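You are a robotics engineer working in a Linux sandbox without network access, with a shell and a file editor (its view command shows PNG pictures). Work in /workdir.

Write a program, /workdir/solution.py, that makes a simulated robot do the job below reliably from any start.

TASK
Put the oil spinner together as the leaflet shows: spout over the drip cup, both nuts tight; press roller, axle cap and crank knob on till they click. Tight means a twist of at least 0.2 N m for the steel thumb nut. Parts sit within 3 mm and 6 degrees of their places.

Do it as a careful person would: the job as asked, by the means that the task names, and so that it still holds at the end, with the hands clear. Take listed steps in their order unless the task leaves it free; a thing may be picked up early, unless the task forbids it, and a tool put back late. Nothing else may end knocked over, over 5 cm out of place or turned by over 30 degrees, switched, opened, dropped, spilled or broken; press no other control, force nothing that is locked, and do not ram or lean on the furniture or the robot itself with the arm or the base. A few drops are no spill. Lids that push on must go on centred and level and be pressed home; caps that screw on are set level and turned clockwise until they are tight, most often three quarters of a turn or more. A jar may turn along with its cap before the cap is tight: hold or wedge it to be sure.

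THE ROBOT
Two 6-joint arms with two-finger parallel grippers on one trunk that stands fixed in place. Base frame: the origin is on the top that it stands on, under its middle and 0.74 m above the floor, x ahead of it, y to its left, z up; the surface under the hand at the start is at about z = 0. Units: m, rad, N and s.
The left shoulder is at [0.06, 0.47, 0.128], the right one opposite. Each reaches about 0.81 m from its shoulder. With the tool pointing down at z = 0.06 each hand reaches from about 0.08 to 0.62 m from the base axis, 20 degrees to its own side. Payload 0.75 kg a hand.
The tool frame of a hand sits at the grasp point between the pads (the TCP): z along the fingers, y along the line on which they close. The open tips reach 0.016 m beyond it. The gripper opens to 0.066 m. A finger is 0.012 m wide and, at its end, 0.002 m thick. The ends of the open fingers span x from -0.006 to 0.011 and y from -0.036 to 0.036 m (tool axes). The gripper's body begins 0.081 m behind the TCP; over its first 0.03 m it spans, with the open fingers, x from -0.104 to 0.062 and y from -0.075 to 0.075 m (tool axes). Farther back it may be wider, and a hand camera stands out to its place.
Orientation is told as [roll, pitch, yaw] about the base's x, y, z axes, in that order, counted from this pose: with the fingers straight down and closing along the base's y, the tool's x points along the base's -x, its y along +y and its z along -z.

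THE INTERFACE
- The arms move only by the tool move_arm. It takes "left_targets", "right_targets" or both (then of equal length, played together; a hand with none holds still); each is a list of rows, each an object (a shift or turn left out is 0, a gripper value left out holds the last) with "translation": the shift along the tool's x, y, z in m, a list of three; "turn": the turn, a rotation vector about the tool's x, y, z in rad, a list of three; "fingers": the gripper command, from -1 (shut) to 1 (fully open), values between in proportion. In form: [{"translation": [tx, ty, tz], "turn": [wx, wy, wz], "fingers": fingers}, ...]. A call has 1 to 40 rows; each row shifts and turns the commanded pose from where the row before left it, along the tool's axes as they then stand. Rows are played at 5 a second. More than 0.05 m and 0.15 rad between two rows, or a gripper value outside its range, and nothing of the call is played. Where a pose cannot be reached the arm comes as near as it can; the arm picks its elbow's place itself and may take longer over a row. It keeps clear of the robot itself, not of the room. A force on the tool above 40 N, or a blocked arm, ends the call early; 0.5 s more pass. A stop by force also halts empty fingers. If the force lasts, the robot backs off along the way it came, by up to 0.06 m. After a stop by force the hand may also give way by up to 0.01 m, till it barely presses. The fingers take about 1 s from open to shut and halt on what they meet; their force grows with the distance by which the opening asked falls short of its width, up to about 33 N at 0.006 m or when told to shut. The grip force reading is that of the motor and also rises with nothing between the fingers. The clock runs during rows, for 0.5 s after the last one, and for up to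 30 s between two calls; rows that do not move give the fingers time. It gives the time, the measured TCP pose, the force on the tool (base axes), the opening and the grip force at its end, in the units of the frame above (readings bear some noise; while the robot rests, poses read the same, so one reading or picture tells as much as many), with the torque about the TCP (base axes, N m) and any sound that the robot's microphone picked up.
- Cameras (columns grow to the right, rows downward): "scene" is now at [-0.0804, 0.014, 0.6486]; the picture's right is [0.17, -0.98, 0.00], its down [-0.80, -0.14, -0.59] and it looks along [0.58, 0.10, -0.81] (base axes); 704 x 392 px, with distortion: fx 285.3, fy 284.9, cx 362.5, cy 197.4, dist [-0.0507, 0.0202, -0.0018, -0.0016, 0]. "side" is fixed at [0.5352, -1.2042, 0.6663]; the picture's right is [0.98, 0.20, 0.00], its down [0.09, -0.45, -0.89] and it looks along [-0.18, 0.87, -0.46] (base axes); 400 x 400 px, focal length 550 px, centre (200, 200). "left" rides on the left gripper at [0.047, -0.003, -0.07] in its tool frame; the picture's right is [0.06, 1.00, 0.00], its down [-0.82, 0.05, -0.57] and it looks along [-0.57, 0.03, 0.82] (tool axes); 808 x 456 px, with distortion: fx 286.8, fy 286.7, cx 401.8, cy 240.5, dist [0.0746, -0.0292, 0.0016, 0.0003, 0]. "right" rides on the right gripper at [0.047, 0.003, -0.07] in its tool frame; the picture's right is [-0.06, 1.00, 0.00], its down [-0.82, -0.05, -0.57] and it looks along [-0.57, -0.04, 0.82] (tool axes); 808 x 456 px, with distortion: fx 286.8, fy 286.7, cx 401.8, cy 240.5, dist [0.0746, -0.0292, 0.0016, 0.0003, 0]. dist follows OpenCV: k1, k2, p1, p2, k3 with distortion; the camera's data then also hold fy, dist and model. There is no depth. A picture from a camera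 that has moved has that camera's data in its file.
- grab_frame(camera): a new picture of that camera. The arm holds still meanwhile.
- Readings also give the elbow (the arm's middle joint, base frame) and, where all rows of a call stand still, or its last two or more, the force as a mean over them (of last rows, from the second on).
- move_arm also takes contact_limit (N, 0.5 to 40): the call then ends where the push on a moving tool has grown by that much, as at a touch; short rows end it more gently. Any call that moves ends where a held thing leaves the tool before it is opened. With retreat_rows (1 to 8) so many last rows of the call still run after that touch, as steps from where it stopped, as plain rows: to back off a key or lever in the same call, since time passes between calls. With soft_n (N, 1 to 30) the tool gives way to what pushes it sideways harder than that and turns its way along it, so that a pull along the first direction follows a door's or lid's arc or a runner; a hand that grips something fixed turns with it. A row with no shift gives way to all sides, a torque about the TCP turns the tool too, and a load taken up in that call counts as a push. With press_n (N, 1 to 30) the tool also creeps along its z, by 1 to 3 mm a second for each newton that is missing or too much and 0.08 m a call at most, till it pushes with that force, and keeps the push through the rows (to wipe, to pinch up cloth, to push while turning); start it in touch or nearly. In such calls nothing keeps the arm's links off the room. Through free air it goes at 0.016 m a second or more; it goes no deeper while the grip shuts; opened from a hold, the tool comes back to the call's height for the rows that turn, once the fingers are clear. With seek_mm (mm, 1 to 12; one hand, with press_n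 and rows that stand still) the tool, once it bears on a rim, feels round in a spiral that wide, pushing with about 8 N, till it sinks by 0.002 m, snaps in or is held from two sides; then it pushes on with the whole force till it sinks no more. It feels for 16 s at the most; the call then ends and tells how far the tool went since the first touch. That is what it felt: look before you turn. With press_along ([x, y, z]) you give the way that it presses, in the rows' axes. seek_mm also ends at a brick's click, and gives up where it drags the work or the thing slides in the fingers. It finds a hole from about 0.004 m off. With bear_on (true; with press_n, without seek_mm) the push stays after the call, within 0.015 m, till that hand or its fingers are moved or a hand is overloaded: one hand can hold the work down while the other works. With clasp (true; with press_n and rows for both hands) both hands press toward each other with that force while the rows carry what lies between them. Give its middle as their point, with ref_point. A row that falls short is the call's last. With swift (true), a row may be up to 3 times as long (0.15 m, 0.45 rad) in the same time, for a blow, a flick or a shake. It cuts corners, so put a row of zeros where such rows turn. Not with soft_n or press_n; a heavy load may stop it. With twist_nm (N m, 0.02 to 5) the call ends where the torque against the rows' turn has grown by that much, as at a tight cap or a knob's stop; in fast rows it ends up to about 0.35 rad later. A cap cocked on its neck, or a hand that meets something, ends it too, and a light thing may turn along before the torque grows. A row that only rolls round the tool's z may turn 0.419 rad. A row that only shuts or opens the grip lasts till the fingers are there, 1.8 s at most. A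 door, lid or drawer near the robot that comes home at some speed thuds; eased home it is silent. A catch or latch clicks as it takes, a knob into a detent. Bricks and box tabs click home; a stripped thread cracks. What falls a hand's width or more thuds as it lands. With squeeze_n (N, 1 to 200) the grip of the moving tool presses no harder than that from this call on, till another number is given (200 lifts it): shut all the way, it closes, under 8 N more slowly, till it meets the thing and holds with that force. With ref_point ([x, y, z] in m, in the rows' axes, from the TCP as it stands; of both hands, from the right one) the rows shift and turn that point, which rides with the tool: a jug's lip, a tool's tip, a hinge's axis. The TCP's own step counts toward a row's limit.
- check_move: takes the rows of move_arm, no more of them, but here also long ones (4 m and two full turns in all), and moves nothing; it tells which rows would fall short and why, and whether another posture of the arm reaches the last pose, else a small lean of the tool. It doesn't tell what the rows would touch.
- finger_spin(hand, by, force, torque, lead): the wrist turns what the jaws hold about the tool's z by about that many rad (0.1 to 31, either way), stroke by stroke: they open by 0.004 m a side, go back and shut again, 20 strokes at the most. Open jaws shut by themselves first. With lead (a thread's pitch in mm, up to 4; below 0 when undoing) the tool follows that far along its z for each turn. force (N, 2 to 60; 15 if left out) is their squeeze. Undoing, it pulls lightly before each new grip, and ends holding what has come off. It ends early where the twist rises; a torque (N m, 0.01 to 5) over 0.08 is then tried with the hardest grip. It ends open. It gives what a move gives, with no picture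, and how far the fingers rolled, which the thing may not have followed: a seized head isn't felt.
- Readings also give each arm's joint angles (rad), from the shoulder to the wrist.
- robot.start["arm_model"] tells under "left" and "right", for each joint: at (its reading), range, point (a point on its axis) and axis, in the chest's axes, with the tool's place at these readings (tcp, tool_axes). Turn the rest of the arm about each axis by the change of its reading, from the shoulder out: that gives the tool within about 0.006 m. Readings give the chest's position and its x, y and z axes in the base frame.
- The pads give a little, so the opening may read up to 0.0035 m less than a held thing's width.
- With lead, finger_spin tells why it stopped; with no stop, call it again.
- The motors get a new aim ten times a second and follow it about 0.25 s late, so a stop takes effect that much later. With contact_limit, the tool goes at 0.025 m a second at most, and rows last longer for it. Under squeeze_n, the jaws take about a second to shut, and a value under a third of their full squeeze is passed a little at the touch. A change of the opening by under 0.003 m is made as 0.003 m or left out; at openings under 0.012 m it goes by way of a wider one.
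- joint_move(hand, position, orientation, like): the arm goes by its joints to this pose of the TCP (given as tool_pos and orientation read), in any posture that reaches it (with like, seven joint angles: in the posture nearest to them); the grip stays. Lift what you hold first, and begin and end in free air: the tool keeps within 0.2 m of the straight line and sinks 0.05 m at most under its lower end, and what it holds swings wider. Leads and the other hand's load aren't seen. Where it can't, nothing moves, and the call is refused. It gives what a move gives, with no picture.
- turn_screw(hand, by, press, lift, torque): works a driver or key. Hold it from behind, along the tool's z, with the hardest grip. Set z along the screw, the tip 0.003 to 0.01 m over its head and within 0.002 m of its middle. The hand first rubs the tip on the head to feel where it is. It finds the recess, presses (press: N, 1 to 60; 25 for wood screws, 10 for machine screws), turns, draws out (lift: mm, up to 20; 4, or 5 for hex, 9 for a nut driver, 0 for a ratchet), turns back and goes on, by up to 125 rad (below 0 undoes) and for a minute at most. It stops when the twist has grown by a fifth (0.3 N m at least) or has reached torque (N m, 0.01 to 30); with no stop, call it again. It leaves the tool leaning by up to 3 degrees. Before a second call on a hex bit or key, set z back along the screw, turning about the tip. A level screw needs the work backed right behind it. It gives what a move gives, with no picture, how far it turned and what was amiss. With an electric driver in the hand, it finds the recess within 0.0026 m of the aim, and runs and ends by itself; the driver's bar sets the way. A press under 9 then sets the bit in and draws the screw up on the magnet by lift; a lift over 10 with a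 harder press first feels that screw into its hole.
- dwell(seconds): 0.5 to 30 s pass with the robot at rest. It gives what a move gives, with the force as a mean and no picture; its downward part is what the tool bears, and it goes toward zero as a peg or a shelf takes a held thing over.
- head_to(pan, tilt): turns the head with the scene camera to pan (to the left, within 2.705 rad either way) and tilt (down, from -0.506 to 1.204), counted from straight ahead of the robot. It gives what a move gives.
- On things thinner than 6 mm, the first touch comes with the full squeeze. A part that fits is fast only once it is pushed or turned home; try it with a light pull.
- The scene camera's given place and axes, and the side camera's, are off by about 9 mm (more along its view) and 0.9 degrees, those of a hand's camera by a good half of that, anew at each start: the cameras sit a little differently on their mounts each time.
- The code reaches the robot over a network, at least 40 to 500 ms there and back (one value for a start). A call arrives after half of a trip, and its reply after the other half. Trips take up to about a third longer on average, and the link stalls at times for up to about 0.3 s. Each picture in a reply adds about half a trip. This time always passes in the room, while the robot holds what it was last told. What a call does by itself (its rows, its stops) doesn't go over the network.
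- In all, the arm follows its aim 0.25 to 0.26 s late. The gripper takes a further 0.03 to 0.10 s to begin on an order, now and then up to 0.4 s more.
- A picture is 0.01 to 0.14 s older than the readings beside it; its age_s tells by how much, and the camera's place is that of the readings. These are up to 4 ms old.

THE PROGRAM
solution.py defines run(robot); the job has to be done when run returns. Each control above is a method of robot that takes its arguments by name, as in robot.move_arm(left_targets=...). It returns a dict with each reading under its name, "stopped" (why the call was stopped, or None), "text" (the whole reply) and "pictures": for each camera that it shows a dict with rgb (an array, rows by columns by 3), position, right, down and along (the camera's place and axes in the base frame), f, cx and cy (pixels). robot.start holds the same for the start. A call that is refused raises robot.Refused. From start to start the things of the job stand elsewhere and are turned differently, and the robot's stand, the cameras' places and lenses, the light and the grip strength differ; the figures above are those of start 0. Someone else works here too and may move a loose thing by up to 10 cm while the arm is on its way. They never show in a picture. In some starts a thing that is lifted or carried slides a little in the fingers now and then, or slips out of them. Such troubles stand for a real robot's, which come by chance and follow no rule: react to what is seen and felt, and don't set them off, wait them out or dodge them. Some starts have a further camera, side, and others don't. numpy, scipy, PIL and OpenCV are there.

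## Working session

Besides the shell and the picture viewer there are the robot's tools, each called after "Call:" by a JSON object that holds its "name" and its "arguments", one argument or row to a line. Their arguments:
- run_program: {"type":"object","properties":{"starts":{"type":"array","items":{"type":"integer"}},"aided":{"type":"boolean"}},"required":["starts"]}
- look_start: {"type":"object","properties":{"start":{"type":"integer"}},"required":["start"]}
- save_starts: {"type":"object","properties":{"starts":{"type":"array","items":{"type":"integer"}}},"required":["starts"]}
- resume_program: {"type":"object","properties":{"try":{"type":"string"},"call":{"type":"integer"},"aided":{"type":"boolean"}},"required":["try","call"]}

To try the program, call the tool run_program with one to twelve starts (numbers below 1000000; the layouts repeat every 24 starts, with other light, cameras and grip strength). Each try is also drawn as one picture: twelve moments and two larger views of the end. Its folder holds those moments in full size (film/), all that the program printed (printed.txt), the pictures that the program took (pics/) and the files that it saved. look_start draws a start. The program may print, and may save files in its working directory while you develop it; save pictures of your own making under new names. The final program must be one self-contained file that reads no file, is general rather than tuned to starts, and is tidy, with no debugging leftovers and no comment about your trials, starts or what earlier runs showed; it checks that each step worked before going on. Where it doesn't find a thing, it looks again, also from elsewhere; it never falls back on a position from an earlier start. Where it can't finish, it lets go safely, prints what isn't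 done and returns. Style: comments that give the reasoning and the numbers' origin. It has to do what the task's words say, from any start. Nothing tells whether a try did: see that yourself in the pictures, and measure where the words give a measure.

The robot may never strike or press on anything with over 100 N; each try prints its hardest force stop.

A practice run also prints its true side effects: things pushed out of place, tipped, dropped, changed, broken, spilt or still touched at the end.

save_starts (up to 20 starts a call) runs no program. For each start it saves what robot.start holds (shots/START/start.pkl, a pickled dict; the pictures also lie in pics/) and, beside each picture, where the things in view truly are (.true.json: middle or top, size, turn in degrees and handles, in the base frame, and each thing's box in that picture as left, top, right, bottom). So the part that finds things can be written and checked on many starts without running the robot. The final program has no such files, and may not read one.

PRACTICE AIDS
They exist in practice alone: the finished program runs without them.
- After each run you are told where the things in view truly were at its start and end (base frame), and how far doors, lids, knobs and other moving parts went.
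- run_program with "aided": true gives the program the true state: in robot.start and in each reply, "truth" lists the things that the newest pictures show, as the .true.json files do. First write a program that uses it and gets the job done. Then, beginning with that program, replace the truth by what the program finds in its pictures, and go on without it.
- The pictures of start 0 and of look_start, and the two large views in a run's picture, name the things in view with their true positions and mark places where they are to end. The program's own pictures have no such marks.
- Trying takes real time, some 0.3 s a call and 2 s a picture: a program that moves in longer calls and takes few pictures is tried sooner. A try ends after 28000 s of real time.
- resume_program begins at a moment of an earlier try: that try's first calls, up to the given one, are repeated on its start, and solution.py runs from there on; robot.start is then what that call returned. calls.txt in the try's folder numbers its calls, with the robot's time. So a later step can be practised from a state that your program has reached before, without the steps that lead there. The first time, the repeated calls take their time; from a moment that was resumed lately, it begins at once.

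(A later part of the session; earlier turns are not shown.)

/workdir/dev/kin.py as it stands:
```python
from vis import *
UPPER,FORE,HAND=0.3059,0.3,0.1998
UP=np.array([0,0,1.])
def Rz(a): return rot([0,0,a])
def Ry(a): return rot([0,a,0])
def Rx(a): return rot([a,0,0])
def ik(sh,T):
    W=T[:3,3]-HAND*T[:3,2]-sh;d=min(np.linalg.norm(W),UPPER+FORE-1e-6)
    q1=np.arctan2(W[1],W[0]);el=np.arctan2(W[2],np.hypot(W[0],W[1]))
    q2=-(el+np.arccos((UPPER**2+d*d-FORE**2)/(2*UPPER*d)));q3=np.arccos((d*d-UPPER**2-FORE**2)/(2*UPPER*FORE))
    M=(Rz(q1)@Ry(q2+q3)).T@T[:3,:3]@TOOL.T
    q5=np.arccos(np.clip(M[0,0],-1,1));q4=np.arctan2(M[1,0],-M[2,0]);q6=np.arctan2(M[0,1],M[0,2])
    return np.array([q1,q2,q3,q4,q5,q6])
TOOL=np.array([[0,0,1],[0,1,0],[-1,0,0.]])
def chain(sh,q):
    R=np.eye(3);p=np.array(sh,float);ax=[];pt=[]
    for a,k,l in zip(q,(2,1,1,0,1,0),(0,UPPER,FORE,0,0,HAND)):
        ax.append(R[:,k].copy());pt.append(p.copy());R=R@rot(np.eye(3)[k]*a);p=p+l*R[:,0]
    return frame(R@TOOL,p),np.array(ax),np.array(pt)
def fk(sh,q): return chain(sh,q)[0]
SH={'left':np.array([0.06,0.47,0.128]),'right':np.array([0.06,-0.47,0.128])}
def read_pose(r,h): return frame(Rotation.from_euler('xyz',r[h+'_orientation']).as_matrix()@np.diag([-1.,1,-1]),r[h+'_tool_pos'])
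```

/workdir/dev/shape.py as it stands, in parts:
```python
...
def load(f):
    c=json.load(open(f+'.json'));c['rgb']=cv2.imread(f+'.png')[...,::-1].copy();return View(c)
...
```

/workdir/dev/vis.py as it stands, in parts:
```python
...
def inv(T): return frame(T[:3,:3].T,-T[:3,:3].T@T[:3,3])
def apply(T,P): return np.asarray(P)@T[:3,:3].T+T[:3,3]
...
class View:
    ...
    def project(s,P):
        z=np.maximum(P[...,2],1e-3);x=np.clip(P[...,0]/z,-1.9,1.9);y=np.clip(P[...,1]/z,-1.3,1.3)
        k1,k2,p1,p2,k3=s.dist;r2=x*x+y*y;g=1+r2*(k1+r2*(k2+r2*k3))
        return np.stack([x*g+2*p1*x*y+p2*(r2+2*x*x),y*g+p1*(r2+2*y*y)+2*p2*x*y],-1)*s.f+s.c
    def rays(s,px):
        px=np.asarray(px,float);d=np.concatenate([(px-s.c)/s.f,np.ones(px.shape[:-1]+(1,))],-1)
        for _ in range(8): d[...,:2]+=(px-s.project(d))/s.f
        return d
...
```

View /tmp/a.png

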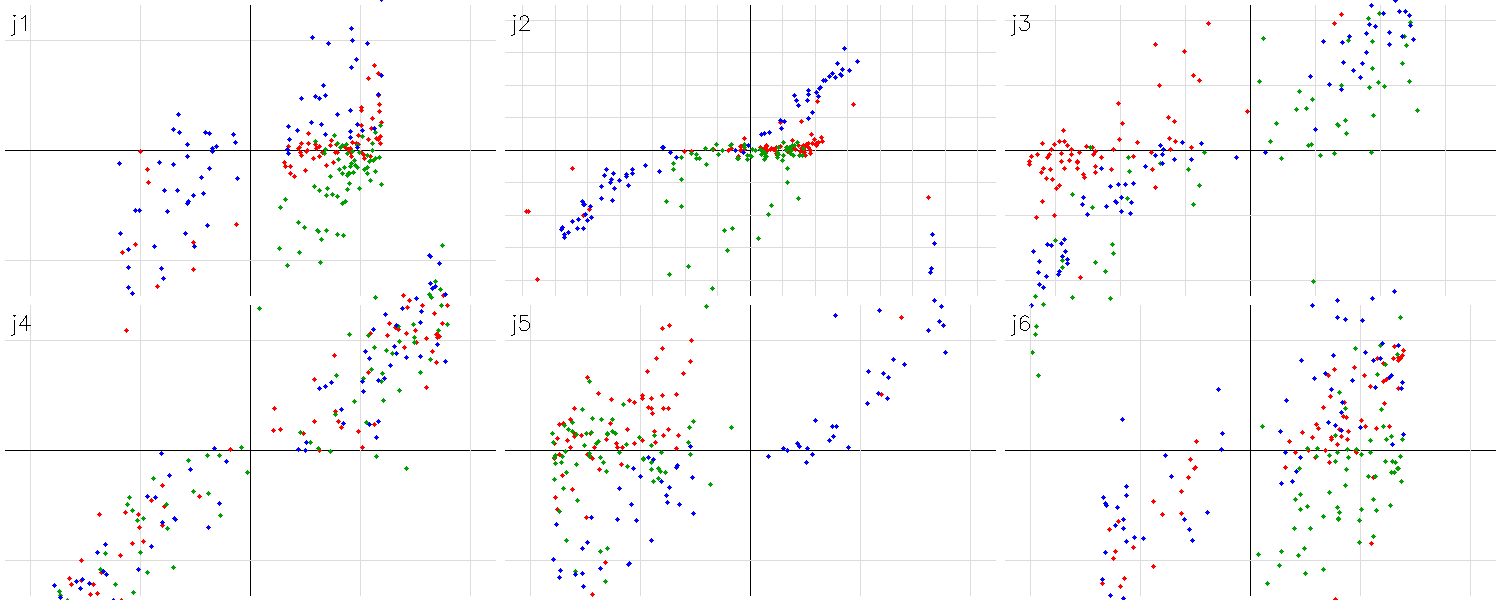

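```bash
cd /workdir; python3 - <<'EOF'
import pickle,numpy as np
np.set_printoptions(linewidth=200,suppress=True,precision=2)
D=np.degrees(pickle.load(open('runs/008_start4/steps.pkl','rb')))[140:]
L=D[:,1]-D[:,0];R=D[:,2]-D[:,0];lag=L-R
res=np.zeros_like(L)
for j in range(6):
    for s in (-1,1):
        m=np.sign(L[:,j]-np.median(L[:,j])*0)==s
        p=np.polyfit(L[m,j],R[m,j],1);res[m,j]=R[m,j]-np.polyval(p,L[m,j]);print(j+1,s,p,res[m,j].std().round(2))
print(np.corrcoef(res.T));print([np.corrcoef(res[1:,j],res[:-1,j])[0,1].round(2) for j in range(6)])
for k in range(14): print(L[k],lag[k])
EOF
```

```text
1 -1 [0.88 0.09] 0.18
1 1 [0.58 0.  ] 0.17
2 -1 [0.51 0.42] 0.22
2 1 [0.85 0.04] 0.12
3 -1 [0.82 0.43] 0.14
3 1 [0.83 0.06] 0.16
4 -1 [0.92 0.06] 0.12
4 1 [ 1.05 -0.22] 0.15
5 -1 [0.88 0.16] 0.14
5 1 [ 1.05 -0.23] 0.16
6 -1 [0.87 0.07] 0.25
6 1 [0.56 0.05] 0.22
[[ 1.   -0.12  0.1  -0.45  0.06  0.74]
 [-0.12  1.   -0.27  0.13  0.11 -0.03]
 [ 0.1  -0.27  1.   -0.02 -0.51  0.11]
 [-0.45  0.13 -0.02  1.   -0.13 -0.5 ]
 [ 0.06  0.11 -0.51 -0.13  1.    0.11]
 [ 0.74 -0.03  0.11 -0.5   0.11  1.  ]]
[np.float64(0.4), np.float64(0.29), np.float64(0.09), np.float64(-0.08), np.float64(0.32), np.float64(0.3)]
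[ 0.17  1.17 -1.43  0.51 -0.86 -0.28] [ 0.19  0.1  -0.74  0.2  -0.31  0.09]
[ 0.57  0.46  0.85  0.37 -0.44 -0.55] [ 0.47  0.    0.29  0.07 -0.4   0.16]
[ 0.46 -2.79 -1.45 -0.27  0.63 -0.68] [ 0.37 -1.52 -0.72 -0.18  0.3   0.28]
[-0.55  0.88 -1.08  0.85 -0.26  0.69] [ 0.07  0.13 -0.79  0.37 -0.14  0.41]
[ 0.34 -2.74 -1.01 -0.69  0.53  0.23] [ 0.27 -1.64 -0.75 -0.22  0.32  0.26]
[ 0.45 -1.39  0.56 -0.8  -0.55  0.67] [ 0.27 -1.06 -0.27 -0.05 -0.03  0.2 ]
[ 0.3  -1.87  0.77  0.54  0.87 -0.56] [ 0.05 -1.33 -0.1   0.12  0.22 -0.36]
[ 0.34  0.97 -0.45  0.34  0.81 -0.58] [ 0.1   0.39 -0.37  0.06  0.27 -0.26]
[-0.2  -2.11 -1.14  0.64  0.45  0.4 ] [-0.28 -1.33 -1.    0.25  0.44 -0.28]
[-0.29  0.17 -1.53 -0.43 -0.38 -0.53] [ 0.08 -0.06 -0.79 -0.21 -0.14  0.29]
[ 0.17  1.14 -0.1  -0.77 -0.55  0.36] [ 0.17  0.06 -0.05 -0.14 -0.03  0.23]
[-0.17  1.41  0.93  0.25  0.89  0.23] [-0.18  0.27 -0.17  0.25  0.45 -0.17]
[ 0.36 -1.61 -0.52  0.52  0.23  0.29] [-0.13 -1.37 -0.57  0.25  0.21 -0.03]
[-0.18 -2.53 -1.25  0.82  0.38 -0.3 ] [-0.26 -1.54 -0.76 -0.07  0.32  0.02]
```

```bash
cd /workdir/dev; python3 - <<'EOF'
from track import *
np.set_printoptions(linewidth=200,suppress=True,precision=3)
def gp(v,px,z=0):
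    d=v.read[:3,:3]@v.rays(np.array(px,float));c=v.read[:3,3];return c+d*(z-c[2])/d[2]
v=load('../runs/002_start0/pics/005_scene')
for n,px,z in (('TL',(591,264),.265),('TR',(872,262),.265),('BL',(599,460),0),('BR',(868,457),0),('farL',(381,382),0),('farR',(1019,375),0),('footL',(263,711),.02),('footL',(343,711),.02),('footL',(371,768),.02),('footR',(1109,700),.02),('footR',(1197,698),.02),('footR',(1088,765),.02),('pin',(700,509),.101),('edgeL',(140,735),0),('edgeR',(1215,705),0)): print(n,gp(v,np.array(px)/2,z))
v=load('../shots/4/pics/000_scene')
cv2.imwrite('/tmp/a.png',cv2.resize(v.raw[...,::-1],None,fx=1.5,fy=1.5,interpolation=cv2.INTER_CUBIC))
im=cv2.imread('/tmp/a.png')
def dr(P,c=(0,255,255)):
    for q in v.project(apply(inv(v.read),np.array(P)))*1.5: cv2.circle(im,tuple(q.astype(int)),1,c,-1)
a=np.linspace(0,6.28,60)
for y in (-.47,.47):
    dr(np.c_[.06+.12*np.cos(a),y+.12*np.sin(a),0*a+.02]);dr(np.c_[.06+.08*np.cos(a),y+.08*np.sin(a),0*a+.08],(0,0,255))
dr(np.c_[.05*np.cos(a),.05*np.sin(a),0*a]);
for z in (.1,.3,.45): dr(np.c_[.025*np.cos(a),.025*np.sin(a),0*a+z],(0,0,255))
dr(np.c_[0*a+.64,(a-3.14)/5,0*a])
s=cv2.imread('../runs/005_start0/pics/000_side.png');s=cv2.resize(s,(588,588))
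cv2.imwrite('/tmp/a.png',np.hstack([im,s]))
EOF
```

```text
TL [0.723 0.204 0.265]
TR [ 0.731 -0.225  0.265]
BL [0.566 0.203 0.   ]
BR [ 0.573 -0.231  0.   ]
farL [0.765 0.653 0.   ]
farR [ 0.788 -0.566  0.   ]
footL [0.171 0.5   0.02 ]
footL [0.172 0.413 0.02 ]
footL [0.118 0.357 0.02 ]
footR [ 0.183 -0.423  0.02 ]
footR [ 0.183 -0.523  0.02 ]
footR [ 0.12  -0.369  0.02 ]
pin [0.387 0.032 0.101]
edgeL [0.154 0.632 0.   ]
edgeR [ 0.183 -0.554  0.   ]
```

View /tmp/a.png

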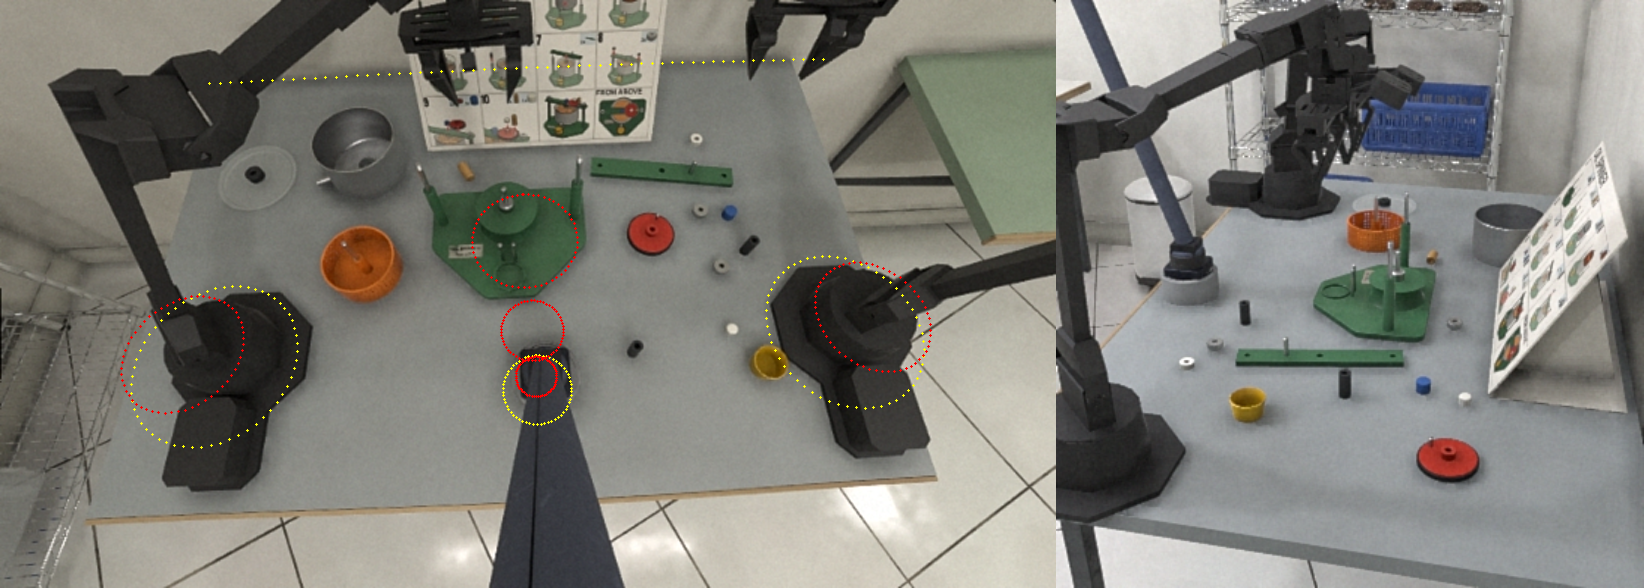

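```bash
cd /workdir; ls; ls dev; wc -l dev/*.py; cat dev/vis.py dev/kin.py
```

```text
dev
pics
runs
shots
solution.py
start0
armfit.py
armfit2.py
armfit3.py
ba0.py
base0.py
base1.py
fing.py
fing2.py
fitbase.py
fitbase2.py
hyst.py
kin.py
mont.py
parts0.py
plotsteps.py
shape.py
track.py
up.py
vis.py
   28 dev/armfit.py
   12 dev/armfit2.py
   29 dev/armfit3.py
   39 dev/ba0.py
   25 dev/base0.py
   43 dev/base1.py
   16 dev/fing.py
   46 dev/fing2.py
   20 dev/fitbase.py
   19 dev/fitbase2.py
   11 dev/hyst.py
   22 dev/kin.py
   11 dev/mont.py
   37 dev/parts0.py
   11 dev/plotsteps.py
   73 dev/shape.py
   59 dev/track.py
    7 dev/up.py
   88 dev/vis.py
  596 total
import numpy as np, cv2
from scipy.spatial.transform import Rotation
MM=1e-3
def rot(v): return Rotation.from_rotvec(v).as_matrix()
def rotvec(R): return Rotation.from_matrix(R).as_rotvec()
def frame(R=np.eye(3),p=(0,0,0)):
    T=np.eye(4);T[:3,:3]=R;T[:3,3]=p;return T
def inv(T): return frame(T[:3,:3].T,-T[:3,:3].T@T[:3,3])
def apply(T,P): return np.asarray(P)@T[:3,:3].T+T[:3,3]
def unit(v): 
    v=np.asarray(v,float); return v/(np.linalg.norm(v,axis=-1,keepdims=True)+1e-12)
def nudge(d): return frame(rot(d[:3]),d[3:])
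class View:
    def __init__(s,pic):
        s.raw=pic['rgb']; s.rgb=cv2.GaussianBlur(pic['rgb'].astype(np.float32),(0,0),0.7)
        s.f=np.array([pic['f'],pic.get('fy',pic['f'])]);s.c=np.array([pic['cx'],pic['cy']])
        s.dist=np.array(pic.get('dist',np.zeros(5)),float)
        R=Rotation.from_matrix(np.array([pic['right'],pic['down'],pic['along']]).T).as_matrix()
        s.read=frame(R,pic['position']); s.h,s.w=s.rgb.shape[:2]
    def project(s,P):
        z=np.maximum(P[...,2],1e-3);x=np.clip(P[...,0]/z,-1.9,1.9);y=np.clip(P[...,1]/z,-1.3,1.3)
        k1,k2,p1,p2,k3=s.dist;r2=x*x+y*y;g=1+r2*(k1+r2*(k2+r2*k3))
        return np.stack([x*g+2*p1*x*y+p2*(r2+2*x*x),y*g+p1*(r2+2*y*y)+2*p2*x*y],-1)*s.f+s.c
    def rays(s,px):
        px=np.asarray(px,float);d=np.concatenate([(px-s.c)/s.f,np.ones(px.shape[:-1]+(1,))],-1)
        for _ in range(8): d[...,:2]+=(px-s.project(d))/s.f
        return d
    def sample(s,px,img=None):
        px=px.astype(np.float32)
        return cv2.remap(s.rgb if img is None else img,px[...,0],px[...,1],cv2.INTER_LINEAR,borderMode=cv2.BORDER_REPLICATE)
class Tube:
    def __init__(s,r,z0,z1,bore=0,at=(0,0),edges='tsi',r0=None,bevel=0.0):
        s.r,s.z0,s.z1,s.bore,s.bevel=r*MM,z0*MM,z1*MM,bore*MM,bevel*MM;s.at=np.array([at[0],at[1],0.])*MM;s.edges=edges;s.r0=s.r if r0 is None else r0*MM
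    def outline(s,eye,dens,n0=None):
        P=[];T=[];b=s.bevel
        for key,r,z in (('t',s.r-b,s.z1-b),('b',s.r0-b,s.z0+b),('i',s.bore,s.z1)):
            if key in s.edges and r>0:
                a=np.linspace(0,2*np.pi,int(np.clip(2*np.pi*round(r,3)*dens,12,120)) if n0 is None else n0,endpoint=False);c,n=np.cos(a),np.sin(a)
                P.append(np.c_[r*c,r*n,np.full(len(a),z)]);T.append(np.c_[-n,c,0*a])
        e=eye-s.at;d=np.hypot(e[0],e[1])
        if 's' in s.edges:
            u=np.linspace(0.08,0.92,int(np.clip((s.z1-s.z0)*dens,3,40)) if n0 is None else n0//2)
            re=s.r0+(s.r-s.r0)*(e[2]-s.z0)/(s.z1-s.z0)
            for sign in (-1,1):
                a=np.arctan2(e[1],e[0])+sign*np.arccos(np.clip(re/max(d,1e-6),-1,1))
                A=np.array([s.r0*np.cos(a),s.r0*np.sin(a),s.z0]);B=np.array([s.r*np.cos(a),s.r*np.sin(a),s.z1])
                P.append(A+u[:,None]*(B-A));T.append(np.tile(unit(B-A),(len(u),1)))
        if not P: return np.zeros((0,3)),np.zeros((0,3))
        return np.vstack(P)+s.at,np.vstack(T)
    def hides(s,eye,P):
        m=0.25*MM+1.2*s.bevel
        e=eye-s.at;D=P-eye;dz=np.where(abs(D[:,2])<1e-9,1e-9,D[:,2])
        ta,tb=(s.z0+m-e[2])/dz,(s.z1-m-e[2])/dz
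        lo,hi=np.maximum(np.minimum(ta,tb),0),np.minimum(np.maximum(ta,tb),1)
        a=D[:,0]**2+D[:,1]**2+1e-12;b=D[:,:2]@e[:2];c=e[:2]@e[:2]
        r2=lambda t:a*t*t+2*b*t+c
        return (lo<hi)&(r2(np.clip(-b/a,lo,hi))<(min(s.r,s.r0)-m)**2)&(np.maximum(r2(lo),r2(hi))>(s.bore+m)**2*(s.bore>0))
class Slab:
    def __init__(s,corners,z0,z1,edges='t',trim=0.0):
        s.c=np.array(corners,float)*MM;s.z0,s.z1=z0*MM,z1*MM;s.edges=edges;s.trim=trim*MM
        s.t=unit(np.roll(s.c,-1,0)-s.c);s.n=np.c_[s.t[:,1],-s.t[:,0]]
    def outline(s,eye,dens,n0=None):
        P=[];T=[]
        for a,b,t in zip(s.c,np.roll(s.c,-1,0),s.t):
            L=np.linalg.norm(b-a);u=np.linspace(s.trim,L-s.trim,int(np.clip(L*dens,3,60)) if n0 is None else n0//2)
            for key,z in (('t',s.z1),('b',s.z0)):
                if key in s.edges: P.append(np.c_[a+u[:,None]*t,np.full(len(u),z)]);T.append(np.tile([*t,0],(len(u),1)))
        return np.vstack(P),np.vstack(T)
    def hides(s,eye,P):
        N=np.vstack([np.c_[s.n,0*s.n[:,0]],[0,0,1],[0,0,-1]]);d=np.r_[(s.n*s.c).sum(1),s.z1,-s.z0]-0.3*MM
        return hull_hides(N,d,eye,P)
def hull_hides(N,d,eye,P):
    den=(P-eye)@N.T;den=np.where(abs(den)<1e-12,1e-12,den);t=(d-N@eye)/den
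    return np.maximum(np.where(den<0,t,0).max(1),0)<np.minimum(np.where(den>0,t,1).min(1),1)
MIX=np.array([[1/3,1/3,1/3],[1.0,-1.0,0],[0.5,0.5,-1.0]],np.float32).T*np.float32([1,1.0,1.0])
def profiles(view,px,nrm,reach):
    u=np.arange(-reach-1,reach+1.01,0.5);tan=np.c_[-nrm[:,1],nrm[:,0]]
    pts=px[:,None]+u[None,:,None]*nrm[:,None]
    v=sum(view.sample(pts+k*tan[:,None]) for k in (-1.,0.,1.))/3
    v=np.sqrt(np.maximum(v,0)+10)@MIX
    g=np.linalg.norm(v[:,4:]-v[:,:-4],axis=2)
    return u[2:-2],g
def match(view,px,nrm,reach,floor=0.25):
    u,g=profiles(view,px,nrm,reach)
    peak=(g[:,1:-1]>g[:,:-2])&(g[:,1:-1]>=g[:,2:])&(g[:,1:-1]>floor)
    sc=np.where(peak,np.sqrt(np.minimum(g[:,1:-1],2.5))*np.exp(-0.5*(u[1:-1]/(0.6*reach))**2),0)
    k=sc.argmax(1)+1;i=np.arange(len(px));a,b,c=g[i,k-1],g[i,k],g[i,k+1]
    return u[k]+0.5*0.5*(a-c)/np.minimum(a-2*b+c,-1e-6),np.where(sc.max(1)>0,np.minimum(b,1.5)/1.5,0)
from vis import *
UPPER,FORE,HAND=0.3059,0.3,0.1998
UP=np.array([0,0,1.])
def Rz(a): return rot([0,0,a])
def Ry(a): return rot([0,a,0])
def Rx(a): return rot([a,0,0])
def ik(sh,T):
    W=T[:3,3]-HAND*T[:3,2]-sh;d=min(np.linalg.norm(W),UPPER+FORE-1e-6)
    q1=np.arctan2(W[1],W[0]);el=np.arctan2(W[2],np.hypot(W[0],W[1]))
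    q2=-(el+np.arccos((UPPER**2+d*d-FORE**2)/(2*UPPER*d)));q3=np.arccos((d*d-UPPER**2-FORE**2)/(2*UPPER*FORE))
    M=(Rz(q1)@Ry(q2+q3)).T@T[:3,:3]@TOOL.T
    q5=np.arccos(np.clip(M[0,0],-1,1));q4=np.arctan2(M[1,0],-M[2,0]);q6=np.arctan2(M[0,1],M[0,2])
    return np.array([q1,q2,q3,q4,q5,q6])
TOOL=np.array([[0,0,1],[0,1,0],[-1,0,0.]])
def chain(sh,q):
    R=np.eye(3);p=np.array(sh,float);ax=[];pt=[]
    for a,k,l in zip(q,(2,1,1,0,1,0),(0,UPPER,FORE,0,0,HAND)):
        ax.append(R[:,k].copy());pt.append(p.copy());R=R@rot(np.eye(3)[k]*a);p=p+l*R[:,0]
    return frame(R@TOOL,p),np.array(ax),np.array(pt)
def fk(sh,q): return chain(sh,q)[0]
SH={'left':np.array([0.06,0.47,0.128]),'right':np.array([0.06,-0.47,0.128])}
def read_pose(r,h): return frame(Rotation.from_euler('xyz',r[h+'_orientation']).as_matrix()@np.diag([-1.,1,-1]),r[h+'_tool_pos'])
```

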